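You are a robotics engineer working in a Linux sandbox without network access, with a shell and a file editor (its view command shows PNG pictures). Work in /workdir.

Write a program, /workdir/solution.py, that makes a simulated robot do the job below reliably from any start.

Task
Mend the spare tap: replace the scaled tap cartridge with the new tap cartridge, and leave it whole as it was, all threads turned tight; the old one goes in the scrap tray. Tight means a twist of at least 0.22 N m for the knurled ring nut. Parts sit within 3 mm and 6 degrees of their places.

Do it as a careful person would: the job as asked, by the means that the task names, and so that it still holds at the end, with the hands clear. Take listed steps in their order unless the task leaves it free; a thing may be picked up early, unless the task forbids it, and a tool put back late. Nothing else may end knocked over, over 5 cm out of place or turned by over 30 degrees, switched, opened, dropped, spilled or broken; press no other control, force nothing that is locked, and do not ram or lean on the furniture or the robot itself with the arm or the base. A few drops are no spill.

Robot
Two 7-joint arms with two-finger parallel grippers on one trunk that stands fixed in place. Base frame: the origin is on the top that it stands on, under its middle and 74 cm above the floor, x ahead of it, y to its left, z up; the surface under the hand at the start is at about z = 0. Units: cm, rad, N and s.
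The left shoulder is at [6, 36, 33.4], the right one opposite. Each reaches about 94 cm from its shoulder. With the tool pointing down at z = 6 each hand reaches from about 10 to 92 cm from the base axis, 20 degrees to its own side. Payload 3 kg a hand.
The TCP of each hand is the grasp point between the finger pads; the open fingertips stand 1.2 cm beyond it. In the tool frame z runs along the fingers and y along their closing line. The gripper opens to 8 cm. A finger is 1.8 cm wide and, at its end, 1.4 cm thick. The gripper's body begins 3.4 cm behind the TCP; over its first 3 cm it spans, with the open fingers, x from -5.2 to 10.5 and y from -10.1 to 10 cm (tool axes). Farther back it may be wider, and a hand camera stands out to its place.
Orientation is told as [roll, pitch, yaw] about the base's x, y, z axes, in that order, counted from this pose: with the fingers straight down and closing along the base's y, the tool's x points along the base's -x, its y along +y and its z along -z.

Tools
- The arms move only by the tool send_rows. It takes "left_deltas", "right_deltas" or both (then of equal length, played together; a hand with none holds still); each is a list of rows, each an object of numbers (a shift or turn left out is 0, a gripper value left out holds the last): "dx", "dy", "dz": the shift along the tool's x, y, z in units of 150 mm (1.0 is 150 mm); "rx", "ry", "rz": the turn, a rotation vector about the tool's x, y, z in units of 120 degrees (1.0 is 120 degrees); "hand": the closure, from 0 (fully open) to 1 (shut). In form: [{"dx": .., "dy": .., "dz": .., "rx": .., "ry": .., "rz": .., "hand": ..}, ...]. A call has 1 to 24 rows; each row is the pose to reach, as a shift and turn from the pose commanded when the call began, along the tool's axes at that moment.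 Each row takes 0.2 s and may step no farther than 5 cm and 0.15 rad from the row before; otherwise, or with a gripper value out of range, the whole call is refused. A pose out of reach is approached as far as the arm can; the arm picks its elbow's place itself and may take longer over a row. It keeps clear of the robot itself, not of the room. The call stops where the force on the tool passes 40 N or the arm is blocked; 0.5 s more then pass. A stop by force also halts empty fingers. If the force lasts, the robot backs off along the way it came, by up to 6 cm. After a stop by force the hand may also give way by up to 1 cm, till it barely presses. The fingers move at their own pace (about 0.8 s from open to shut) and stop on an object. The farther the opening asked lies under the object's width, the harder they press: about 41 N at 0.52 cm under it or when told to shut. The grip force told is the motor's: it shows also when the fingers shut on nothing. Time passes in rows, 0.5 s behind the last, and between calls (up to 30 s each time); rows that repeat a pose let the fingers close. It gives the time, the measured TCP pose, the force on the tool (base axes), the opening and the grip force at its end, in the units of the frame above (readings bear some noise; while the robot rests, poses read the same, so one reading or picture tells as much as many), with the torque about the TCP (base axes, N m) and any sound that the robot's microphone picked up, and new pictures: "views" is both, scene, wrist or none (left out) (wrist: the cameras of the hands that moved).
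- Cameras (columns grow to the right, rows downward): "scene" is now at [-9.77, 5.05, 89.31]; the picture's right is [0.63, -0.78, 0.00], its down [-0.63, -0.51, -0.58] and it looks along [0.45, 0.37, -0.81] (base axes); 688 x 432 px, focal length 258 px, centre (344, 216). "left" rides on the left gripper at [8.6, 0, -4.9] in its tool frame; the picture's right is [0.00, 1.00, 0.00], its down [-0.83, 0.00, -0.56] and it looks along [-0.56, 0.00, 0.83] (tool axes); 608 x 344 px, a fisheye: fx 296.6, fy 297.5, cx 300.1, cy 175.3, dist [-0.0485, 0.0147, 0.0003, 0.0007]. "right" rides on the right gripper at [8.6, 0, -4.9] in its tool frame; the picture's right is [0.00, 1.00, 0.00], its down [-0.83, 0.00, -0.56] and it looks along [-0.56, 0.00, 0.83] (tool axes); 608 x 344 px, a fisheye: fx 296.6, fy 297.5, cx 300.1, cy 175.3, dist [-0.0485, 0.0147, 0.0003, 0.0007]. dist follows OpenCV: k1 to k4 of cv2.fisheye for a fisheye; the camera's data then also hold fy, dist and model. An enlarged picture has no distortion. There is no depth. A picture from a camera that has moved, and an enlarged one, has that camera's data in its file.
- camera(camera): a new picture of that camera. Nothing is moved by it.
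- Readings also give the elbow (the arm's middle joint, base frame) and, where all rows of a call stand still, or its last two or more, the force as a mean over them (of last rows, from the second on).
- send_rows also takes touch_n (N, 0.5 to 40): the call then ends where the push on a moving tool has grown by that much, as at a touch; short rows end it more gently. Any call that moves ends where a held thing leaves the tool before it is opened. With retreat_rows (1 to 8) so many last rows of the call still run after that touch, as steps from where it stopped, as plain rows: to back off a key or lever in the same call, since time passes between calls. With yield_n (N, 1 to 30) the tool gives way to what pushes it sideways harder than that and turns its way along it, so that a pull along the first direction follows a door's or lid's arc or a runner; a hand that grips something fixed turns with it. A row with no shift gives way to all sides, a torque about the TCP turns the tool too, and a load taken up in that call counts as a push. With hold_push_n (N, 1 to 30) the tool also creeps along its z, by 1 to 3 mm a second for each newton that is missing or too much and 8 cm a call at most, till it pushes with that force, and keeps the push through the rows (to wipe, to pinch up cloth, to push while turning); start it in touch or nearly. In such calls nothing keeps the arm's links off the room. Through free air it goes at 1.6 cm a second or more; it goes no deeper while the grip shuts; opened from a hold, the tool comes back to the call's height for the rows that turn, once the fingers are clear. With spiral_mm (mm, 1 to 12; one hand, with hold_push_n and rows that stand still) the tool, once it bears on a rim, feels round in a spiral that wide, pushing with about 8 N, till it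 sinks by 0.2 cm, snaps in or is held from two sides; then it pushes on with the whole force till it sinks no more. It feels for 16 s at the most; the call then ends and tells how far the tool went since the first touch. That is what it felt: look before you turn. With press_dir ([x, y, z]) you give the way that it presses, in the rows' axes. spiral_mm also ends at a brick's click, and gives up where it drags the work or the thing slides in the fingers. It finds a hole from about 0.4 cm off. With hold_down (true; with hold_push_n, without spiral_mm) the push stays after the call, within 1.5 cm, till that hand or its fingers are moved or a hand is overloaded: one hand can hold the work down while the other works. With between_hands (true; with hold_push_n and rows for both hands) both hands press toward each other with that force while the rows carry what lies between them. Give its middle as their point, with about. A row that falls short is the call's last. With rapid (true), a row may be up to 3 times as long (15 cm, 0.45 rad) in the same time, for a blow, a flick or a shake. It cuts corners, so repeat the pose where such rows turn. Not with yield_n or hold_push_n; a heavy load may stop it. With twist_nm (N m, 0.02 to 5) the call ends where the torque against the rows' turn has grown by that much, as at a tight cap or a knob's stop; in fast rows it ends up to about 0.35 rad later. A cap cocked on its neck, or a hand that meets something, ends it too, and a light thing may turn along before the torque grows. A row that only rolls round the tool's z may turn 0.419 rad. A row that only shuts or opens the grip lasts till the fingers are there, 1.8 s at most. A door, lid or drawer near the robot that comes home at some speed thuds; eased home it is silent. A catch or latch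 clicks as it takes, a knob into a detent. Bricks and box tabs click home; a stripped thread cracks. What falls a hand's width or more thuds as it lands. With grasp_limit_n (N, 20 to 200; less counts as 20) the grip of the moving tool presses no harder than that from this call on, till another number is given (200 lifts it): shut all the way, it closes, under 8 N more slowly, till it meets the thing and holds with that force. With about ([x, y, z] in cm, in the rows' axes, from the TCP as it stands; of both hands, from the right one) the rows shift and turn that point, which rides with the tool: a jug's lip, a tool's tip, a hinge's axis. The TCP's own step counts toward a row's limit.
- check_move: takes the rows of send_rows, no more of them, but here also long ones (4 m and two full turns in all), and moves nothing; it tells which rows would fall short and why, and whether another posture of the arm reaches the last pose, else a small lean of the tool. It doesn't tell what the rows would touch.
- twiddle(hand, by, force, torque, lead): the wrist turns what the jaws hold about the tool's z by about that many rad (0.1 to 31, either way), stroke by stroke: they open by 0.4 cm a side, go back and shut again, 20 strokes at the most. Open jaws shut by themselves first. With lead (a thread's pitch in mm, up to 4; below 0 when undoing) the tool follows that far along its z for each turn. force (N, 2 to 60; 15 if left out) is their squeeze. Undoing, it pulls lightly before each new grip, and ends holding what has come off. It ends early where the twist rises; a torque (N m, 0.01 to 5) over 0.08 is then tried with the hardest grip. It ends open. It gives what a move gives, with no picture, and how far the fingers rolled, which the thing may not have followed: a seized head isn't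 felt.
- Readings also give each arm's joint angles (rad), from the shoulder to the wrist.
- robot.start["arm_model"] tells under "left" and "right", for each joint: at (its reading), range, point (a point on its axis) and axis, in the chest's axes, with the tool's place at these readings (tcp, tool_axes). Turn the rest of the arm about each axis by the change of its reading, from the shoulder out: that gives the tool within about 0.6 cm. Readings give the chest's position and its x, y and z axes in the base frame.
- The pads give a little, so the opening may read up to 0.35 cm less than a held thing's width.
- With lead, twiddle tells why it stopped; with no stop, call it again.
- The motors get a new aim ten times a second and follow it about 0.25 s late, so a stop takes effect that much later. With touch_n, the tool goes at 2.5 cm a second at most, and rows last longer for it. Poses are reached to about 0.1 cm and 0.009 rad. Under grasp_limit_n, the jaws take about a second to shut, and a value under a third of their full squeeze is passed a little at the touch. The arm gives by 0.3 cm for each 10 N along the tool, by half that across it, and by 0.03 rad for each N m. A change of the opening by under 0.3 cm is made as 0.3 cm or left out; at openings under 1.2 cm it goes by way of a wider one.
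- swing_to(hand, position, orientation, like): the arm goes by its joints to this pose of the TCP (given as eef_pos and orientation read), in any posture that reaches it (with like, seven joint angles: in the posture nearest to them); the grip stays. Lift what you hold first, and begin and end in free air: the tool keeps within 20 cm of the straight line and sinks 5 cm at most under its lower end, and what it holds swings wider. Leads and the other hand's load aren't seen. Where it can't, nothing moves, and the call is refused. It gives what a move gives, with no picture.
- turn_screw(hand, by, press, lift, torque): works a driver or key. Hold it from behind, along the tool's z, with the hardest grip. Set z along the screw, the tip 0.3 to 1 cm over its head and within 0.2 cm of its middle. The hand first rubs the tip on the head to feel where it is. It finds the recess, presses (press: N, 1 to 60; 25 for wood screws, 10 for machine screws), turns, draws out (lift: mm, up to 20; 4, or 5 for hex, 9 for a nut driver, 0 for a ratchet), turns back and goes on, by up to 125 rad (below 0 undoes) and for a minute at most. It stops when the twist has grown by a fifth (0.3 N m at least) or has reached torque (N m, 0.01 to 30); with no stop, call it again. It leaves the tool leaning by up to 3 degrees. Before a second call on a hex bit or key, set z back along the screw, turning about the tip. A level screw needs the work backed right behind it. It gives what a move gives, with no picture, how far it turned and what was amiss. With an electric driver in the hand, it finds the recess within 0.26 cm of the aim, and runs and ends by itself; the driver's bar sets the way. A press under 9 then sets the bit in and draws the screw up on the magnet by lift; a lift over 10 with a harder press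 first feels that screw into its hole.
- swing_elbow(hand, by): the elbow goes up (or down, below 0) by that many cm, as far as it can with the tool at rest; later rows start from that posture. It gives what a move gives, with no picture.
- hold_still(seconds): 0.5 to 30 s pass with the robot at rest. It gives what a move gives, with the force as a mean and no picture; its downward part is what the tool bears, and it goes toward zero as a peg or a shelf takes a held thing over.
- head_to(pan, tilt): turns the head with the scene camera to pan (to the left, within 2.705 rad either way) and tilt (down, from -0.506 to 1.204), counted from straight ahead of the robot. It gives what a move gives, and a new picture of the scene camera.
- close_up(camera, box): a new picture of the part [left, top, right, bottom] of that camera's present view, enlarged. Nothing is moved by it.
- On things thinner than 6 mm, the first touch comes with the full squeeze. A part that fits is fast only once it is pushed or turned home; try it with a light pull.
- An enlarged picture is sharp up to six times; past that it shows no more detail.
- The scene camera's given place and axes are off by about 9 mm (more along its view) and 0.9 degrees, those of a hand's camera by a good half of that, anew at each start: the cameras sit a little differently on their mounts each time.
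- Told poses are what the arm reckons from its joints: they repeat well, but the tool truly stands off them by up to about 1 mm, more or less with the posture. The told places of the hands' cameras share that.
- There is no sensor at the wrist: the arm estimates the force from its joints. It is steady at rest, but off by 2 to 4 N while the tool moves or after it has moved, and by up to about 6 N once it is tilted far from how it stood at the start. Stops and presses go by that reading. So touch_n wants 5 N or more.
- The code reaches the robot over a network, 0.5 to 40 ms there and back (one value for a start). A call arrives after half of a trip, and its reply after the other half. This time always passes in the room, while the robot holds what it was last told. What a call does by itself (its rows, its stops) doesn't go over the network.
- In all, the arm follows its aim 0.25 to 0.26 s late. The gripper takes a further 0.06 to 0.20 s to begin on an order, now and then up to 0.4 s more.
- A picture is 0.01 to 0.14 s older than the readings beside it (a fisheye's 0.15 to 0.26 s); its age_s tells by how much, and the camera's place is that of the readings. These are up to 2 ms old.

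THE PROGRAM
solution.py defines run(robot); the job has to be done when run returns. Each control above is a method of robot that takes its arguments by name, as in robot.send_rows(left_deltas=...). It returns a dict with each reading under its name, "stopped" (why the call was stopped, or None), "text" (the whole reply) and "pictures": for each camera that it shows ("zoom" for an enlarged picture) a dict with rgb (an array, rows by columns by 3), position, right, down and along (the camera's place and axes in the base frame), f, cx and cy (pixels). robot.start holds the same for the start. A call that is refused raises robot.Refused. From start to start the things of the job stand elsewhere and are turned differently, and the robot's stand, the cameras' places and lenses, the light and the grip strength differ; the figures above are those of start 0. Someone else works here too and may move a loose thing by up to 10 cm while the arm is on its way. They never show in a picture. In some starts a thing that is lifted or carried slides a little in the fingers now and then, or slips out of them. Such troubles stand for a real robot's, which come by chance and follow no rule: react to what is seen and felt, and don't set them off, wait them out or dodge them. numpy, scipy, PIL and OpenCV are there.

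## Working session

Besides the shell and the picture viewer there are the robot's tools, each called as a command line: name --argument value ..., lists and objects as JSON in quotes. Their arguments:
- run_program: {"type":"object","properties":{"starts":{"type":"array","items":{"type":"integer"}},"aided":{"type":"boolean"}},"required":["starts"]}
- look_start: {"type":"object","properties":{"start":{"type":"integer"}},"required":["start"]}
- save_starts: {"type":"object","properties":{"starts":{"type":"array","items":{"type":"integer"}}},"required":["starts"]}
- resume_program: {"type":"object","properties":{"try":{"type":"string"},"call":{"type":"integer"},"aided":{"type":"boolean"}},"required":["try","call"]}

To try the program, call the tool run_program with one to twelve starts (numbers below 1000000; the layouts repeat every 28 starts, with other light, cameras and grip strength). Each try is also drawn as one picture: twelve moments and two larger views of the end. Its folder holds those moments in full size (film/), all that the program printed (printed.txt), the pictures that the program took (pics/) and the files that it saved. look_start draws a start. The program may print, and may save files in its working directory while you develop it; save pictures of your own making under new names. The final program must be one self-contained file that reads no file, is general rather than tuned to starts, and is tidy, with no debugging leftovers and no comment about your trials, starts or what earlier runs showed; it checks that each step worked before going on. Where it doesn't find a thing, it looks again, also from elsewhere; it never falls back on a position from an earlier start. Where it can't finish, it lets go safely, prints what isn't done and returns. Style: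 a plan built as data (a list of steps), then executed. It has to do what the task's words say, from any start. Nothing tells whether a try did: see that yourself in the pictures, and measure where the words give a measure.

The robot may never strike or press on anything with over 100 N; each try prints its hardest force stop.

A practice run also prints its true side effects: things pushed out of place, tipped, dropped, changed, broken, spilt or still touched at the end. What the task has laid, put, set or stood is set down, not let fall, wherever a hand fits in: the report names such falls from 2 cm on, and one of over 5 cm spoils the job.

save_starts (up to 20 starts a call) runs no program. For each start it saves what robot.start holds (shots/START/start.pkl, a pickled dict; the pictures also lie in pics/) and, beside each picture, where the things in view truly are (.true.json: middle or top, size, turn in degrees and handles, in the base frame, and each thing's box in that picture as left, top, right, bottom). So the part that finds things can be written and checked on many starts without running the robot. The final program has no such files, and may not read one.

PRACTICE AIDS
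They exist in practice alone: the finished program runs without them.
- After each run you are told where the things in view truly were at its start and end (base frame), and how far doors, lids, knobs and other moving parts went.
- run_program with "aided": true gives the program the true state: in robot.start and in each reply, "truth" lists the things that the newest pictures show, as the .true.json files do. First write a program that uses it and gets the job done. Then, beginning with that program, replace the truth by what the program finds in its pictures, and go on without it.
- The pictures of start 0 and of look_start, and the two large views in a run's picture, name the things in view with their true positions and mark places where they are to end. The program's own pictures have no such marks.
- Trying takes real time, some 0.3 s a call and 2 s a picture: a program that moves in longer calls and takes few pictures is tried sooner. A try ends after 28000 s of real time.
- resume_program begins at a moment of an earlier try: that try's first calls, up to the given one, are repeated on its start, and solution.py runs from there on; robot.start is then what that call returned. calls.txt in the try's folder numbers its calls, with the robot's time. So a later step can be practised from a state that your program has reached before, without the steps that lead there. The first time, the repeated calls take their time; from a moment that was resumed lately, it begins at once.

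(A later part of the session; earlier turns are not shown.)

```bash
cd /workdir && ls && ls src dev && wc -l src/* && cat dev/mk.sh && cat src/a_base.py src/c_view.py
```

```text
dev
pics
runs
shots
solution.py
src
start0
tune1.txt
tune2.txt
dev:
aided1.py
cal.py
cal2.py
collect.py
e1.py
geo.py
geo2.py
geo3.py
hook.py
kin.py
lg.py
lib0.py
logs.py
mk.sh
mont.py
t_dots.py
t_fit.py
t_fit2.py
t_look.py
t_sp.py
t_sur.py
t_sur2.py
t_sur3.py
tune.py
vis.py

src:
a_base.py
b_hand.py
c_view.py
d_room.py
e_parts.py
f_find.py
g_job.py
   94 src/a_base.py
  200 src/b_hand.py
  251 src/c_view.py
   60 src/d_room.py
   74 src/e_parts.py
  167 src/f_find.py
  615 src/g_job.py
 1461 total
cd /workdir; cat src/a_base.py src/c_view.py src/d_room.py src/e_parts.py src/b_hand.py src/f_find.py src/g_job.py > solution.py
[ "$1" = final ] || cat dev/hook.py >> solution.py
python3 -c "exec(open('solution.py').read())"
"""Mend the spare tap: take off handle, dome and ring nut, swap the cartridge, put all back.

Poses are 4 x 4 matrices in the base frame, in cm. A part's frame has its origin under its axis,
z up and x along its lever or key. A hand's frame has its origin at the TCP, z up toward the wrist,
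y along the closing line, and the camera on the side of -x.
"""
from collections import namedtuple
from dataclasses import dataclass, replace
from functools import cached_property

import cv2
import numpy as np
from numpy.linalg import inv, norm
from scipy.optimize import least_squares
from scipy.spatial import cKDTree
from scipy.spatial.transform import Rotation

PI = np.pi


class Setback(Exception):
    """A step went wrong in a way that a new try may mend."""


class Failure(Exception):
    """The job cannot be finished."""


# ---------------------------------------------------------------- poses

def rotation(vector):
    return Rotation.from_rotvec(vector).as_matrix()


def pose(at=(0, 0, 0), yaw=0.0, lean=(0, 0)):
    """A frame turned by yaw about the vertical, then leant by a level rotation vector."""
    frame = np.eye(4)
    frame[:3, :3] = rotation([lean[0], lean[1], 0]) @ rotation([0, 0, yaw])
    frame[:3, 3] = at
    return frame


def lean_of(frame):
    up = frame[:3, 2]
    side = np.hypot(up[0], up[1])
    if side < 1e-9:
        return np.array([0.0 if up[2] > 0 else PI, 0.0])
    return np.array([-up[1], up[0]]) * np.arctan2(side, up[2]) / side


def yaw_of(frame):
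    level = pose(lean=-lean_of(frame)) @ frame
    return np.arctan2(level[1, 0], level[0, 0])


def tilt_of(frame):
    return norm(lean_of(frame))


def place_of(frame):
    return frame[:3, 3]


def apart(one, other):
    """The level distance between two frames."""
    return norm((place_of(one) - place_of(other))[:2])


def raised(frame, by):
    return pose((0, 0, by)) @ frame


def pitched(angle):
    return pose(lean=(0, angle))


def wrap(angle):
    return (angle + PI) % (2 * PI) - PI


def carry(frame, points):
    return np.asarray(points, float) @ frame[:3, :3].T + frame[:3, 3]


def grid(*axes):
    return np.stack(np.meshgrid(*axes, indexing='ij'), -1).reshape(-1, len(axes))


def span(reach, step):
    """Evenly spaced values from -reach to reach, with 0 among them."""
    count = int(np.ceil(reach / step - 1e-9))
    return np.linspace(-reach, reach, 2 * count + 1)


# ---------------------------------------------------------------- pictures

def told_frame(picture):
    frame = pose(picture['position'])
    axes = np.stack([picture['right'], picture['down'], picture['along']], 1)
    frame[:3, :3] = Rotation.from_matrix(axes).as_matrix()
    return frame


def nudge(change):
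    """A frame from a shift and a rotation vector."""
    frame = pose(change[:3])
    frame[:3, :3] = rotation(change[3:])
    return frame


def blur(image, sigma):
    return cv2.GaussianBlur(image, (0, 0), sigma)


def disc(radius):
    size = 2 * int(round(radius)) + 1
    return cv2.getStructuringElement(cv2.MORPH_ELLIPSE, (size, size))


def sample(image, pixels):
    """The image's values at pixels of any array shape; zero outside it."""
    flat = np.asarray(pixels, np.float32).reshape(-1, 2)
    padded = np.resize(flat, (len(flat) // 2048 + 1, 2048, 2))
    values = cv2.remap(image, padded, None, cv2.INTER_LINEAR).reshape(-1, *image.shape[2:])
    return values[:len(flat)].reshape(*pixels.shape[:-1], *image.shape[2:])


class View:
    """A picture with its camera, and the solids (shape, pose) that the hand carries before it."""

    def __init__(self, picture, mount=np.eye(4), screens=(), cast=(0, 0, 0)):
        self.rgb = np.asarray(picture['rgb'], np.uint8)
        self.told = told_frame(picture)
        self.frame = self.told @ mount
        self.screens, self.cast = list(screens), np.float32(cast)
        self.f = picture['f']
        self.focal = np.array([picture['f'], picture.get('fy', picture['f'])])
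        self.centre = np.array([picture['cx'], picture['cy']])
        self.bend = picture['dist'] if picture.get('model') == 'fisheye' else None
        self.fields = {}

    @property
    def eye(self):
        return place_of(self.frame)

    def project(self, points):
        local = (points - self.eye) @ self.frame[:3, :3]
        if self.bend is None:
            return local[..., :2] / np.maximum(local[..., 2:], 1e-3) * self.focal + self.centre
        off = np.hypot(local[..., :1], local[..., 1:2]) + 1e-9
        angle = np.arctan2(off, local[..., 2:])
        angle = angle * np.polyval([*self.bend[::-1], 1], angle * angle)
        return local[..., :2] * angle / off * self.focal + self.centre

    def shows(self, pixels):
        return np.all((pixels > 3) & (pixels < np.array(self.rgb.shape[1::-1]) - 4), axis=-1)

    def scale_at(self, point):
        """Pixels for each cm at a point."""
        depth = norm(point - self.eye)
        return self.f / (depth if self.bend is not None else max((point - self.eye) @ self.frame[:3, 2], 1.0))

    @cached_property
    def shade(self):
        """Logarithmic colours, in which a shadow changes all channels alike."""
        return np.log(blur(self.rgb.astype(np.float32), 1.0) + 12)

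    @cached_property
    def tints(self):
        """The same without the colour cast of camera and light."""
        return self.shade - self.cast

    @cached_property
    def detail(self):
        grey = self.shade.mean(2)
        return grey - blur(grey, 2.5)

    @cached_property
    def clear(self):
        """1 where the picture shows the room, 0 at its dark rim and on the screens."""
        mask = (self.rgb.max(2) > 3).astype(np.uint8)
        mask = cv2.morphologyEx(mask, cv2.MORPH_CLOSE, disc(6))
        for shape, at in self.screens:
            for piece in shape.pieces:
                corners = self.project(carry(at, piece))
                cv2.fillConvexPoly(mask, cv2.convexHull(np.clip(corners, -3000, 3000).astype(np.int32)), 0)
        return cv2.erode(mask, disc(8), borderValue=0).astype(np.float32)

    def edges(self, sigma=0):
        """Edge strength (0 to 1) times the doubled direction of the edge's normal, spread by sigma pixels."""
        if not self.fields:
            du, dv = (cv2.Sobel(self.shade, cv2.CV_32F, *order, scale=1 / 8) for order in ((1, 0), (0, 1)))
            field = np.dstack([(du * du - dv * dv).sum(2), 2 * (du * dv).sum(2)])
            size = norm(field, axis=2) + 1e-12
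            steep = np.sqrt(size)
            crest = (steep / cv2.dilate(steep, disc(2))) ** 4
            floor = max(3.5 * np.median(steep), 0.012)
            self.fields[0] = field * (crest / (size + floor ** 2))[..., None].astype(np.float32)
        if sigma not in self.fields:
            self.fields[sigma] = blur(self.fields[0], sigma) * np.float32(np.hypot(sigma, 0.7) / 0.7)
        return self.fields[sigma]


# ---------------------------------------------------------------- shapes, and fitting them to pictures

class Shape:
    """A solid made of a turned profile, (radius, height) from the foot round the outside, and of boxes.

    rings are further level circles, (centre, radius), that show on it.
    """

    CELL = 0.02

    def __init__(self, profile=(), boxes=(), rings=(), step=0.15):
        self.profile = np.array(profile, float).reshape(-1, 2)
        self.boxes = [(frame, inv(frame), np.array(half)) for frame, half in boxes]
        self.section = np.zeros((1, 1), np.uint8)
        points, tangents, rings, self.flanks = [], [], list(rings), np.zeros((0, 4))
        if len(profile):
            self.section = np.zeros((self.profile.max(0)[::-1] / self.CELL + 4).astype(int), np.uint8)
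            cv2.fillPoly(self.section, [np.rint(self.profile / self.CELL + [0, 1]).astype(np.int32)], 1)
            self.section = cv2.erode(self.section, disc(2))
            runs = np.roll(self.profile, -1, 0) - self.profile
            slopes = np.arctan2(runs[:, 1], runs[:, 0])
            for (radius, height), run, slope, before in zip(self.profile, runs, slopes, np.roll(slopes, 1)):
                for part in np.arange(0.5, max(norm(run) / step, 1)) / max(np.ceil(norm(run) / step), 1):
                    self.flanks = np.vstack([self.flanks, [*((radius, height) + part * run), np.sin(slope), -np.cos(slope)]])
                if radius > 0 and abs(wrap(slope - before)) > 0.4:
                    rings.append(((0, 0, height), radius))
        for centre, radius in rings:
            ring = np.exp(2j * PI * np.linspace(0, 1, max(int(2 * PI * radius / step), 20), endpoint=False))
            points.append(np.stack([ring.real, ring.imag, np.zeros(len(ring))], 1) * radius + centre)
            tangents.append(np.stack([-ring.imag, ring.real, np.zeros(len(ring))], 1))
        self.pieces = [np.concatenate(points)] if points else []
        for frame, _, half in self.boxes:
            self.pieces.append(carry(frame, grid(*[(-size, size) for size in half])))
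            for axis in range(3):
                lines = [span(half[k] - step / 2, step) if k == axis else [-half[k], half[k]] for k in range(3)]
                points.append(carry(frame, grid(*lines)))
                tangents.append(np.tile(frame[:3, axis], (len(points[-1]), 1)))
        self.creases = np.concatenate(points), np.concatenate(tangents)
        self.reach = norm(self.creases[0], axis=1).max()

    def holds(self, points):
        cell = np.rint(np.stack([points[..., 2] / self.CELL + 1, np.hypot(points[..., 0], points[..., 1]) / self.CELL]))
        rows, columns = (np.clip(index, 0, size - 1).astype(int) for index, size in zip(cell, self.section.shape))
        inside = self.section[rows, columns] > 0
        for _, back, half in self.boxes:
            inside |= np.all(np.abs(carry(back, points)) < half - 0.02, axis=-1)
        return inside

    def hides(self, points, eye):
        toward = (eye - points) / norm(eye - points, axis=1, keepdims=True)
        nearest = -np.sum(points * toward, 1)
        close = norm(points + nearest[:, None] * toward, axis=1) < self.reach + 0.5
        steps = np.maximum(nearest[close, None] - self.reach, 0) + np.arange(0, 2 * self.reach, 0.17)
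        hidden = np.zeros(len(points), bool)
        hidden[close] = self.holds(points[close, None] + steps[..., None] * toward[close, None]).any(1)
        return hidden

    def outline(self, view, frame, most=1000, screens=()):
        """Points and tangents, in the shape's frame, of the edges that a view would show."""
        eye = carry(inv(frame), view.eye)
        radius, height, out, up = self.flanks[np.abs(self.flanks[:, 2]) > 0.05].T
        cosine = (radius - up * (eye[2] - height) / out) / max(np.hypot(*eye[:2]), 1e-6)
        points, tangents = [self.creases[0]], [self.creases[1]]
        for sign in (1, -1):
            side = np.exp(1j * (np.arctan2(eye[1], eye[0]) + sign * np.arccos(np.clip(cosine, -1, 1))))
            limb = np.stack([radius * side.real, radius * side.imag, height], 1)
            along = np.cross(np.stack([out * side.real, out * side.imag, up], 1), eye - limb)
            points.append(limb[np.abs(cosine) < 1])
            tangents.append((along / norm(along, axis=1, keepdims=True))[np.abs(cosine) < 1])
        points, tangents = np.concatenate(points), np.concatenate(tangents)
        every = max(len(points) // (2 * most), 1)
        points, tangents = points[::every], tangents[::every]
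        ray = (eye - points) / norm(eye - points, axis=1, keepdims=True)
        seen = view.shows(view.project(carry(frame, points))) & (np.abs(np.sum(ray * tangents, 1)) < 0.93)
        for shape, at in [(self, frame), *view.screens, *screens]:
            seen[seen] = ~shape.hides(carry(inv(at) @ frame, points[seen]), carry(inv(at), view.eye))
        return points[seen], tangents[seen]


class Group:
    """Shapes that keep their places in one frame, among other solids (shape, pose) that may hide them."""

    def __init__(self, members, screens=()):
        self.members, self.screens = list(members), list(screens)

    def outline(self, view, frame, most=1000):
        points, tangents = [], []
        for shape, at in self.members:
            others = [(other, frame @ place) for other, place in self.members if other is not shape]
            own, along = shape.outline(view, frame @ at, most, others + self.screens)
            points.append(carry(at, own))
            tangents.append(along @ at[:3, :3].T)
        return np.concatenate(points), np.concatenate(tangents)


def trace(view, frames, points, tangents):
    """Pixels and unit normals of an outline, for one pose or a stack of poses."""
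    turned = np.swapaxes(frames[..., :3, :3], -1, -2)
    placed = points @ turned + frames[..., None, :3, 3]
    pixels = view.project(placed)
    along = view.project(placed + 0.02 * tangents @ turned) - pixels
    return pixels, along[..., ::-1] * [1, -1] / (norm(along, axis=-1, keepdims=True) + 1e-9)


def response(field, pixels, normals):
    """How well the picture's edges at the pixels agree with the normals."""
    value = sample(field, pixels)
    u, v = normals[..., 0], normals[..., 1]
    return np.minimum(value[..., 0] * (u * u - v * v) + value[..., 1] * 2 * u * v, 1.0)


def refine(views, shape, frame, freedom, pivot=None, reach=0.3):
    """Draw a pose onto the pictures' edges; gives it with a score from 0 to 1.

    freedom: how far it may shift along and turn about the axes of pivot (its own frame if left out).
    """
    pivot = frame if pivot is None else pivot
    freedom, change, local = np.array(freedom, float), np.zeros(6), inv(pivot) @ frame
    free = np.flatnonzero(freedom)
    for number, width in enumerate(np.geomspace(reach, 0.02, 9)):
        if number % 3 == 0:
            outlines = [shape.outline(view, frame) for view in views]
        slopes, misses, found = [np.diag(1 / freedom[free])], [-change[free] / freedom[free]], []
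        for view, outline in zip(views, outlines):
            scale = view.scale_at(place_of(frame))
            sigma = max(width * scale, 1.0)
            pixels, normals = trace(view, frame, *outline)
            offsets = span(2.5 * sigma, 0.7)
            agree = response(view.edges(), pixels[:, None] + offsets[:, None] * normals[:, None], normals[:, None])
            agree = np.maximum(agree, 0) * np.exp(-0.5 * (offsets / (1.3 * sigma)) ** 2)
            weight = agree ** 4 + 1e-12
            found.append(agree.max(1))
            trust = found[-1] / (4 * sigma)
            moved = np.stack([pivot @ nudge(change + 1e-3 * np.eye(6)[k]) @ local for k in free])
            slopes.append(trust[:, None] * np.sum((trace(view, moved, *outline)[0] - pixels) * normals, -1).T * 1e3)
            misses.append(trust * (weight @ offsets) / weight.sum(1))
        change[free] += np.linalg.lstsq(np.concatenate(slopes), np.concatenate(misses), rcond=None)[0]
        frame = pivot @ nudge(change) @ local
    found = np.concatenate(found)
    return frame, found.sum() / (len(found) + 15)
```

```bash
cd /workdir && cat src/d_room.py src/e_parts.py src/b_hand.py
```

```text
# ---------------------------------------------------------------- room for the hand

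class Block:
    """An obstacle: a rounded rectangle in plan, solid from the table up to its top."""

    def __init__(self, frame, half, radius, top):
        self.back = inv(pose((*place_of(frame)[:2], 0), yaw_of(frame)))
        self.half, self.radius, self.top = np.array(half, float), radius, top

    def beside(self, points):
        over = np.abs(carry(self.back, points)[..., :2]) - self.half
        return norm(np.maximum(over, 0), axis=-1) + np.minimum(over.max(-1), 0) - self.radius

    def distance(self, points):
        side, above = self.beside(points), points[..., 2] - self.top
        return np.hypot(np.maximum(side, 0), np.maximum(above, 0)) + np.minimum(np.maximum(side, above), 0)


class Heap:
    """An obstacle known by points on it, each the top of a column that stands on the table."""

    def __init__(self, points, margin):
        cells = np.unique(np.round(points / 0.5), axis=0) * 0.5
        columns = [cells[cells[:, 2] >= drop] - [0, 0, drop] for drop in np.arange(0, cells[:, 2].max() + 0.1)]
        self.tree = cKDTree(np.unique(np.concatenate(columns), axis=0))
        self.feet = cKDTree(cells[:, :2])
        self.margin, self.top = margin, cells[:, 2].max()

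    def beside(self, points):
        return self.feet.query(points[..., :2])[0] - self.margin

    def distance(self, points):
        return np.minimum(self.tree.query(points, distance_upper_bound=4)[0], 4) - self.margin


def clearance(obstacles, points):
    """The least distance between points and obstacles, counted up to 3 cm."""
    return min(obstacle.distance(points[points[:, 2] < obstacle.top + 3]).min(initial=3.0) for obstacle in obstacles)


def slab(xs, ys, z, step=1.0):
    return grid(*[np.linspace(a, b, int(np.ceil(abs(b - a) / step)) + 1) for a, b in (xs, ys)], [z])


HAND_BODY = np.concatenate([
    slab((-3.2, 3.2), (-10.1, 10.1), 3.4, 1.3),         # the gripper's body
    slab((3.2, 5.2), (-2.2, 2.2), 3.4),                 # the box on its back
    slab((-11.5, -3.2), (-2.2, 2.2), 3.6, 1.3),         # the camera
    slab((-7.0, 7.0), (-8.0, 8.0), 11.0, 2.7)])         # the wrist


def hand_points(gap):
    """Points all over the underside of a hand."""
    inner = gap / 2
    finger = np.concatenate([slab((-0.9, 0.9), (inner, inner + 1.4), -1.2, 0.9),
                             slab((-1.0, 1.0), (inner + 1.2, inner + 2.2), 1.0),
                             slab((-1.0, 1.0), (inner + 2.2, inner + 3.2), 2.4)])
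    return np.concatenate([HAND_BODY, finger, finger * [1, -1, 1]])


# ---------------------------------------------------------------- the parts

@dataclass(eq=False)
class Part:
    name: str
    shape: Shape
    seat: np.ndarray        # its pose in the tap's frame
    grips: list             # (height of the TCP, width, yaws of the hand); the first serves for mounting
    tint: object = None     # a measure of its colour

    def __post_init__(self):
        self.keyed = bool(self.shape.boxes)
        self.round = Shape(self.shape.profile)
        self.points = self.shape.creases[0][::3]
        self.height = self.points[:, 2].max()

    def limit(self, freedom):
        """A freedom of movement, without the yaw if that does not show."""
        return np.array(freedom) * [1, 1, 1, 1, 1, self.keyed]

    def among(self, screens):
        return Group([(self.shape, np.eye(4))], screens)


def box(at, half, pitch=0.0):
    return pose(at) @ pitched(pitch), half


def finger_shape(gap):
    return Shape(boxes=[box((0, side * (gap / 2 + out), z), half) for side in (1, -1) for out, z, half in
                        ((0.7, -0.15, (0.9, 0.7, 1.05)), (1.8, 1.5, (1.05, 0.8, 0.6)), (2.6, 2.9, (1.05, 0.9, 0.8)))],
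                 step=0.6)


def redness(tints):
    return tints[..., 0] - tints[..., 1] - np.abs(tints[..., 1] - tints[..., 2])


def blueness(tints):
    return tints[..., 2] - tints[..., 0]


def yellowness(tints):
    return tints[..., 1] - tints[..., 2]


ALL_ROUND, SQUARE = np.arange(12) * PI / 6, np.arange(4) * PI / 2
DOTS = np.array([(0, -0.5, 2.6), (0, 0.5, 2.6)])        # the red and the blue dot on the handle
HUB = [(2.1, 0)] + [(2.1 * np.cos(a) ** 0.8, 1.91 + 0.7 * np.sin(a) ** 0.9) for a in np.linspace(0, PI / 2, 24)]

HANDLE = Part('handle', Shape([(0, 0)] + HUB, [box((4.96, 0, 2.58), (3.4, 0.87, 0.18), -0.16)],
                              [(dot, 0.21) for dot in DOTS]),
              pose((0, 0, 13.4)), [(1.6, 4.17, [0, 0.3, -0.3]), (1.6, 4.17, [0.6, -0.6, PI, PI + 0.5, PI - 0.5])])
DOME = Part('dome cover', Shape([(2.1, 0), (2.37, 0), (2.37, 1.73), (1.88, 2.21), (1.04, 2.21), (1.04, 1.65),
                                 (2.1, 1.65)]),
            pose((0, 0, 11.2)), [(1.6, 4.66, ALL_ROUND)])
NUT = Part('ring nut', Shape([(1.27, 0), (1.57, 0), (1.64, 0.83), (1.86, 0.83), (1.86, 2.19), (1.81, 2.33),
                              (1.27, 2.33)]),
           pose((0, 0, 10.4)), [(2.3, 3.76, ALL_ROUND)], yellowness)
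NEW = Part('new cartridge', Shape([(0, 0), (1.75, 0), (1.75, 3.74), (1.2, 3.74), (1.2, 5.89), (1.1, 5.99), (0, 5.99)],
                                  [box((0, 0, 7.14), (0.45, 0.45, 1.14)), box((1.81, 0, 2.09), (0.25, 0.24, 1.66))]),
           pose((0, 0, 6.6), PI / 2), [(7.6, 0.85, SQUARE), (5.5, 2.37, ALL_ROUND)], blueness)
OLD = replace(NEW, name='scaled cartridge', tint=None)

BODY = Shape([(1.8, 8.6), (2.35, 8.6), (2.35, 11.2), (1.8, 11.2)])
BASE = Shape([(0, 2), (2.35, 2), (2.35, 8.6), (0, 8.6)], [box((0, 0, 1), (5.5, 4.5, 1))], step=0.3)
SPOUT = Shape(boxes=[box((8.4, 0, 7.4), (6.3, 1.1, 1.1), -0.2)], step=0.6)
TAP_TOP = 15.0                      # of the cartridge's stem
THREAD, PITCH = 0.45, 0.15          # the ring nut's travel, and its share for each turn
TRAY_HALF, TRAY_FLOOR = (6.75, 5.0), 0.4

STANDING = np.array([0.5, 0.5, 0.03, 0, 0, 0.1])        # how a part on the table may differ from a guess


# ---------------------------------------------------------------- the hands

class Link:
    """The robot with its newest readings."""

    def __init__(self, robot):
        self.robot = robot
        self.reading = robot.start

    def call(self, name, **arguments):
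        try:
            reply = getattr(self.robot, name)(**arguments)
        except self.robot.Refused as refusal:
            raise Setback(f'{name} was refused: {refusal}') from None
        if 'left_eef_pos' in reply:
            self.reading = reply
        return reply


class Hand:
    """One arm, moved in base-frame poses. `aim` follows the pose that it was last told."""

    FLIP = np.array([-1.0, 1.0, -1.0])      # between the hand's frame and the tool's axes
    CAMERA = np.array([[0, 0.8268, 0.5625, -8.6], [1, 0, 0, 0], [0, 0.5625, -0.8268, 4.9], [0, 0, 0, 1]])

    def __init__(self, link, side):
        self.link, self.side = link, side
        start = link.robot.start
        model = start['arm_model'][side]
        self.shoulder = np.add(model['point'][0], start['chest position'])[:2]
        self.shoulder_height = model['point'][1][2] + start['chest position'][2]
        self.wrist_range = np.array(model['range'][6])
        self.sense = 1 if side == 'left' else -1        # wrist angle gained for each rad of yaw
        self.lens = start['pictures'][side]
        self.mount = np.eye(4)                          # the camera's offset from its told place
        self.calibrated = False
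        first = View(self.lens)
        self.cast = np.median(first.shade[first.clear > 0], 0)
        self.rested = None                              # the reading after the last pause
        self.part, self.load, self.width = None, None, 0.0      # what it holds, its pose in the hand, its width
        self.offset = np.zeros(3)                       # from the told TCP to the pictures' frame
        self.offset = place_of(told_frame(self.lens) @ inv(self.CAMERA)) - place_of(self.pose)
        self.aim = self.pose

    def read(self, name):
        return np.array(self.link.reading[f'{self.side}_{name}'], float)

    @property
    def pose(self):
        frame = pose(self.read('eef_pos') + self.offset)
        frame[:3, :3] = Rotation.from_euler('xyz', self.read('orientation')).as_matrix()
        return frame

    @property
    def gap(self):
        return float(self.read('finger_gap'))

    @property
    def wrist(self):
        return self.read('joint angles')[6]

    def bearing(self, frame):
        """Direction from the shoulder to the wrist when the hand has this pose."""
        x, y = carry(frame, [0, 0, 20.7])[:2] - self.shoulder
        return np.arctan2(y, x)

    def wrist_at(self, goal):
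        """The wrist angle to expect at a pose, taken the way round that suits the joint's range."""
        turn = yaw_of(goal) - self.bearing(goal) - yaw_of(self.aim) + self.bearing(self.aim)
        middle = self.wrist_range.mean()
        return middle + wrap(self.wrist + self.sense * turn - middle)

    def wrist_room(self, goal):
        angle = self.wrist_at(goal)
        return min(angle - self.wrist_range[0], self.wrist_range[1] - angle)

    def turn_to(self, goal):
        return abs(self.wrist_at(goal) - self.wrist)

    def route(self, goals, step=4.0, turn_step=0.125, start=None):
        """Poses along straight lines through the goals."""
        poses, start = [], self.aim if start is None else start
        for goal in goals:
            turn = (self.sense * (self.wrist_at(goal) - self.wrist_at(start))
                    + self.bearing(goal) - self.bearing(start))
            shift, lean = place_of(goal) - place_of(start), lean_of(goal) - lean_of(start)
            count = max(1, int(np.ceil(max(norm(shift) / step, np.hypot(turn, norm(lean)) / turn_step))))
            poses += [pose(place_of(start) + part * shift, yaw_of(start) + part * turn, lean_of(start) + part * lean)
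                      for part in np.arange(1, count + 1) / count]
            start = goal
        return poses

    def rows(self, poses):
        rows, turn = [], np.zeros(3)
        for frame in poses:
            change = inv(self.aim) @ frame
            least = Rotation.from_matrix(change[:3, :3]).as_rotvec()
            whole = 2 * PI * least / max(norm(least), 1e-9)
            turn = min((least, least - whole, least + whole), key=lambda other: norm(other - turn))
            values = np.r_[place_of(change) * self.FLIP / 15, turn * self.FLIP / np.radians(120)]
            rows.append(dict(zip(('dx', 'dy', 'dz', 'rx', 'ry', 'rz'), map(float, values))))
        return rows

    def stretch(self, goal):
        """How far the arm is stretched at a pose: 1 when it is straight."""
        wrist = carry(goal, [0, 0, 20.7]) - [*self.shoulder, self.shoulder_height]
        level = wrist - goal[:3, 2] * (wrist @ goal[:3, 2])
        return norm(wrist - 8.8 * level / norm(level)) / 71.5

    def suits(self, *goals):
        """A quick guess whether poses are within the arm's length and the wrist's range."""
        return all(self.wrist_room(goal) > 0.3 and self.stretch(goal) < 0.99 for goal in goals)

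    def reaches(self, *goals):
        rows = self.rows(self.route(goals, 60.0, 0.8))
        reply = self.link.call('check_move', **{self.side + '_deltas': rows})
        return 'every row is in reach' in reply['text']

    def play(self, poses, closure=None, **options):
        """Run through the poses. The reply gains 'short': whether the hand ended off its way."""
        for first in range(0, len(poses), 24):
            batch = poses[first:first + 24]
            rows = self.rows(batch)
            if closure is not None:
                rows = [dict(row, hand=float(closure)) for row in rows]
            reply = self.link.call('send_rows', **{self.side + '_deltas': rows}, **options)
            short = bool(reply['stopped']) or 'out of reach' in reply['text']
            self.aim = self.pose if short or 'hold_push_n' in options else batch[-1]
            if short:
                break
        if self.part and not self.grips():
            raise Setback(f'the {self.part.name} left the fingers')
        return dict(reply, short=short)

    def move(self, *goals, step=4.0, **options):
        """A move that is meant to touch nothing."""
        reply = self.play(self.route(goals, step), **options)
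        if reply['short']:
            raise Setback(f"the {self.side} hand was held up: {reply['stopped'] or 'out of reach'}")

    def settle(self, goal):
        """Make up for what a free hand is still off its goal."""
        self.aim = self.pose
        if norm(place_of(goal) - place_of(self.aim)) > 0.05:
            self.move(goal, step=1.0)

    def feel(self, goal, force, step):
        """Go toward a pose until something is touched; tells whether it was."""
        return bool(self.play(self.route([goal], step), touch_n=force)['stopped'])

    def press(self, force, **options):
        return self.play([self.aim] * 4, hold_push_n=force, **options)

    def roll(self, angle, rise=0.0, step=0.4, **options):
        """Turn about the hand's own axis, anticlockwise from above."""
        count = max(1, int(np.ceil(abs(angle) / step)))
        parts = np.arange(1, count + 1) / count
        return self.play([self.aim @ pose((0, 0, rise * part), angle * part) for part in parts], **options)

    def open(self, gap=8.0):
        self.part = None
        if abs(self.gap - gap) > 0.25:
            self.play([self.aim], closure=np.clip(1 - gap / 8, 0, 1))
        if norm(place_of(self.pose) - place_of(self.aim)) > 0.15:
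            self.aim = self.pose

    def shut(self, force=200):
        self.play([self.aim], closure=1, grasp_limit_n=force)

    def grips(self):
        return abs(self.gap - self.width) < 0.45

    def points(self, wider=0.0):
        """Points on the hand and on what it holds."""
        load = [carry(self.load, self.part.points)] if self.part else []
        return np.concatenate([hand_points(self.gap + wider)] + load)

    def picture(self, name, **arguments):
        """A view taken at rest."""
        if self.link.reading is not self.rested:
            self.rested = self.link.call('hold_still', seconds=0.5)
        picture = next(iter(self.link.call(name, camera=self.side, **arguments)['pictures'].values()))
        screens = [(finger_shape(self.gap), self.pose)]
        if self.part:
            screens.append((self.part.shape, self.pose @ self.load))
        return View(picture, self.mount, screens, self.cast)

    def view(self):
        return self.picture('camera')

    def zoom(self, point, radius):
        """An enlarged view of a ball round a point."""
        eye = View(self.lens)
        eye.frame = self.pose @ self.CAMERA @ self.mount
        height, width = self.lens['rgb'].shape[:2]
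        half = int(np.clip(eye.f * radius / norm(point - place_of(eye.frame)), 50, height // 2 - 1))
        u, v = np.clip(eye.project(point), half, [width - half, height - half]).astype(int).tolist()
        return self.picture('close_up', box=[u - half, v - half, u + half, v + half])
```

```bash
cd /workdir && cat src/f_find.py dev/hook.py
```

```text
# ---------------------------------------------------------------- finding things

class Plan:
    """A square level patch, sampled in cells: what a picture shows there."""

    def __init__(self, centre, reach, cell):
        self.centre, self.ticks = np.array(centre, float), span(reach, cell)
        self.cell = self.ticks[1] - self.ticks[0]
        self.points = (grid(self.ticks, self.ticks, [0]) + centre).reshape(len(self.ticks), -1, 3)

    def of(self, view, image):
        return sample(image, view.project(self.points))

    def peaks(self, values, apart, count):
        """The highest local maxima, as (value, point)."""
        top = np.argwhere((values >= cv2.dilate(values, disc(apart / self.cell))) & (values > 0))
        top = sorted(map(tuple, top), key=lambda cell: -values[cell])[:count]
        return [(values[cell], self.points[cell]) for cell in top]


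def find_dots(view, centre, reach):
    """Where the handle's red and blue dot lie on a level patch, or None."""
    plan = Plan(centre, reach, 0.03)
    red, green, blue = np.moveaxis(plan.of(view, view.shade), 2, 0)
    ring = disc(15) - np.pad(disc(12), 3)
    spots = []
    for tint in (red - green, blue - red):
        tint = blur(tint, 1.0)
        spots.append([])
        for strength, point in plan.peaks(blur(tint, 2.0) - cv2.dilate(tint, ring) - 0.05, 0.4, 8):
            off = norm(plan.points - point, axis=2)
            edge = (np.median(tint[off < 0.13]) + np.median(tint[(off > 0.35) & (off < 0.45)])) / 2
            spots[-1].append((strength, plan.points[(off < 0.4) & (tint > edge)].mean(0)))
    pairs = [(a * b, one, other) for a, one in spots[0] for b, other in spots[1] if abs(norm(one - other) - 1) < 0.2]
    best = max(pairs, key=lambda pair: pair[0], default=(0,))
    return np.array(best[1:]) if best[0] > 0.02 else None


def pose_from_dots(red, blue):
    across = blue - red
    return pose((red + blue) / 2 - [0, 0, DOTS[0, 2]], np.arctan2(-across[0], across[1]))


def solve_mount(sightings, points):
    """The camera's offset from its told place, from level points seen in several views.

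    sightings: (view, pixels of the points); points: a first guess, with the right heights.
    Gives the offset, the points and the misfit in cm.
    """
    def unpack(values):
        return nudge(values[:6]), np.c_[values[6:].reshape(-1, 2), points[:, 2]]

    def misses(values):
        mount, places = unpack(values)
        errors = [values[:6] / [0.6, 0.6, 0.9, 0.009, 0.009, 0.009]]
        for view, pixels in sightings:
            view.frame = view.told @ mount
            errors.append((view.project(places) - pixels).ravel() / view.scale_at(places[0]) / 0.012)
        return np.concatenate(errors)

    best = least_squares(misses, np.r_[np.zeros(6), points[:, :2].ravel()]).x
    return (*unpack(best), 0.012 * np.sqrt(np.mean(misses(best)[6:] ** 2)))


def relief(views):
    """Points on whatever stands on the table, from the agreement of the first view with two close to it."""
    first = views[0]
    ahead = first.frame[:3, 2]
    plan, wide = (Plan(first.eye - ahead * first.eye[2] / ahead[2], reach, 0.25) for reach in (38, 48))
    layers = [np.dstack([wide.of(view, view.detail), wide.of(view, view.clear)]) for view in views]
    heights, scores = np.arange(-1.2, 24, 0.4), []
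    for height in heights:
        cuts = []
        for view, layer in zip(views, layers):
            near, grow = 1 - height / first.eye[2], view.eye[2] / (view.eye[2] - height)
            corner = view.eye + (first.eye + (plan.points[0, 0] - first.eye) * near - view.eye) * grow
            row, column, _ = (corner - wide.points[0, 0]) / wide.cell
            warp = np.array([[near * grow, 0, column], [0, near * grow, row]])
            cuts.append(cv2.warpAffine(layer, warp, plan.points.shape[:2], flags=cv2.WARP_INVERSE_MAP + 1))
        power = [blur(cut[..., 0] ** 2, 3) + 1e-4 for cut in cuts]
        scores.append(np.min([blur(cuts[i][..., 0] * cuts[i - 1][..., 0], 3) / np.sqrt(power[i] * power[i - 1])
                              * cuts[i][..., 1] for i in range(len(cuts))], 0))
    scores = np.array(scores)
    height, best = heights[scores.argmax(0)].astype(np.float32), scores.max(0)
    rival = np.where(np.abs(heights[:, None, None] - height) > 2.1, scores, 0).max(0)
    sure = (best > 0.75) & (best > rival + 0.06) & (height > 1.3) & (np.abs(cuts[0][..., 0]) > 0.025)
    sure &= np.abs(cv2.medianBlur(height, 5) - height) < 0.7
    points = first.eye + (plan.points[sure] - first.eye) * (1 - height[sure, None] / first.eye[2])
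    company = cKDTree(points).query_ball_point(points, 1.0, return_length=True)
    return points[company > 8]


def scan(views, shape, turn, plan, width):
    """For each cell of a plan, how well the views show a shape that is turned so and shifted there."""
    places = plan.points.reshape(-1, 3)
    scores = np.zeros(len(places))
    for view in views:
        tiles = np.round((places - plan.centre) @ [1, 1j, 0] / (0.3 * norm(view.eye - plan.centre)))
        for tile in np.unique(tiles):
            here = places[tiles == tile]
            frame = pose(here.mean(0)) @ turn
            points, tangents = shape.outline(view, frame, 70)
            if len(points):
                field = view.edges(max(round(width * view.scale_at(place_of(frame))), 1))
                pixels = view.project(carry(turn, points) + here[:, None])
                agree = response(field, pixels, trace(view, frame, points, tangents)[1])
                scores[tiles == tile] += agree.sum(1) / (len(points) + 10)
    return (scores / len(views)).reshape(plan.points.shape[:2])


def find_tray(views, centre, reach):
    """The pose of the red tray, or None."""
    plan = Plan(centre * [1, 1, 0] + [0, 0, 1.4], reach + 9, 0.25)
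    votes = [plan.of(view, (np.clip((redness(view.shade) - 0.2) * 5, 0, 1) - 0.4) * view.clear) for view in views]
    votes = np.sum(votes, 0) / np.maximum(np.sum([plan.of(view, view.clear) for view in views], 0), 1)
    window, best = Plan((0, 0, 0), 10, 0.25).points, (0.2, None)
    for yaw in np.arange(0, PI, 0.05):
        beside = Block(pose(yaw=yaw), TRAY_HALF, 0, 0).beside(window)
        kernel = np.float32(beside < 0) - np.float32((beside >= 0) & (beside < 1.2))
        for score, point in plan.peaks(cv2.filter2D(votes, -1, kernel / np.sum(beside < 0)), 5, 1):
            best = max(best, (score, pose(point * [1, 1, 0], yaw)), key=lambda pair: pair[0])
    return best[1]


def find_turn(views, part, frame):
    """The yaw of a standing part at which its key or lever shows best."""
    marks = Group([(Shape(boxes=[(at, half) for at, _, half in part.shape.boxes]), np.eye(4))], [(part.round, frame)])

    def evidence(turned):
        total = 0
        for view in views:
            field = view.edges(max(round(0.1 * view.scale_at(place_of(frame))), 1))
            total += np.sum(response(field, *trace(view, turned, *marks.outline(view, turned))) - 0.12)
        return total

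    return max((frame @ pose(yaw=yaw) for yaw in np.arange(0, 2 * PI, 0.09)), key=evidence)


def colour_match(views, part, points):
    """From 0.1 to 1: how well the colour round the points is that of the part."""
    if part.tint is None:
        return np.ones(points.shape[:-1])
    found = []
    for view in views:
        scale = view.scale_at(points.reshape(-1, 3).mean(0))
        near = cv2.dilate(blur(part.tint(view.tints), max(0.1 * scale, 1)), np.ones((int(3 * scale),) * 2, np.uint8))
        found.append(sample(near, view.project(points)))
    return np.clip((np.sort(found, 0)[len(found) // 2:].mean(0) - 0.25) / 0.45, 0.1, 1)


def find_standing(views, part, centre, reach, screens):
    """Likely poses of a part that stands upright on the table, as (score, pose)."""
    if part is HANDLE:
        sightings = [find_dots(view, centre + [0, 0, DOTS[0, 2]], reach) for view in views]
        guesses = [pose_from_dots(*dots) for dots in sightings if dots is not None]
    else:
        plan = Plan(centre, reach, 0.3)
        scores = scan(views, part.round, np.eye(4), plan, 0.18) * colour_match(views, part, plan.points + [0, 0, 2])
        guesses = [pose(place) for _, place in plan.peaks(scores, 2, 3)]
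    found = []
    for frame in guesses:
        if part.keyed and part is not HANDLE:
            frame, score = refine(views, Group([(part.round, np.eye(4))], screens), frame, STANDING * [1, 1, 1, 0, 0, 0])
            frame = find_turn(views, part, frame) if score > 0.12 else frame
        frame, score = refine(views, part.among(screens), frame, part.limit(STANDING))
        found.append((score * colour_match(views, part, carry(frame, [[0, 0, 2]]))[0] ** 0.5, frame))
    return found


# ======== development hooks
import pickle, hashlib, traceback, time, functools
LOG, EV, T0, STACK, CUR = [], [], time.time(), [], {}
np.set_printoptions(precision=2, suppress=True, linewidth=200)
_call = Link.call
def _logged(self, name, **a):
    r = _call(self, name, **a)
    rec = {k: v for k, v in r.items() if k != 'pictures'}
    rec['pictures'] = {k: dict({a_: b for a_, b in p.items() if a_ != 'rgb'}, md5=hashlib.md5(np.ascontiguousarray(p['rgb']).tobytes()).hexdigest()) for k, p in (r.get('pictures') or {}).items()}
    LOG.append(dict(n=len(LOG) + 1, name=name, args=a, tag='/'.join(STACK), reply=rec, real=time.time() - T0, state=_state()))
    return r
Link.call = _logged
def _state():
    j = CUR.get('job')
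    if j is None or not hasattr(j, 'room'): return None
    return dict(tap=j.room.tap, tray=j.room.tray, loose={p.name: f for p, f in j.room.loose.items()}, mounted=[p.name for p in j.room.mounted],
                hands={h.side: dict(aim=h.aim, pose=h.pose, gap=h.gap, mount=h.mount, cast=h.cast, part=h.part and h.part.name, load=h.load) for h in j.hands})
def _wrap(name):
    f = getattr(Job, name)
    @functools.wraps(f)
    def g(self, *a, **k):
        CUR['job'] = self; STACK.append(name + ''.join(':' + (x.name if isinstance(x, Part) else x.side) for x in a if isinstance(x, (Part, Hand)))); n0 = len(LOG); t = time.process_time(); err = None
        try: return f(self, *a, **k)
        except Exception as e: err = repr(e); raise
        finally:
            EV.append(dict(name=STACK[-1], path='/'.join(STACK), n0=n0, n=len(LOG), cpu=time.process_time() - t, err=err, state=_state(), clock=self.right.link.reading['clock'], notes=dict(getattr(self, 'notes', {}), twists=getattr(self, 'twists', None), seat=getattr(self, 'seat', None)), fits=FITS[-1:])); STACK.pop()
    setattr(Job, name, g)
FITS = []
_refine = refine
def refine(*a, **k):
    r = _refine(*a, **k); FITS.append(round(r[1], 2)); return r
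for _n in [n for n, f in vars(Job).items() if callable(f) and n not in ('__init__', 'ranked', 'can_go', 'vantages', 'best_of', 'in_tray', 'attempt')]: _wrap(_n)
PLAN = [s._replace(action=getattr(Job, s.action.__name__)) for s in PLAN]
_run = run
def run(robot):
    try: _run(robot)
    except Exception: print(traceback.format_exc()[-600:])
    print('real', round(time.time() - T0))
    pickle.dump(LOG, open('log.pkl', 'wb')); pickle.dump(EV, open('ev.pkl', 'wb'))
    j = CUR['job']; pickle.dump(dict(bare=j.room.bare, pts=j.room.fixtures[-1].tree.data if len(j.room.fixtures) > 3 else None), open('room.pkl', 'wb'))
```

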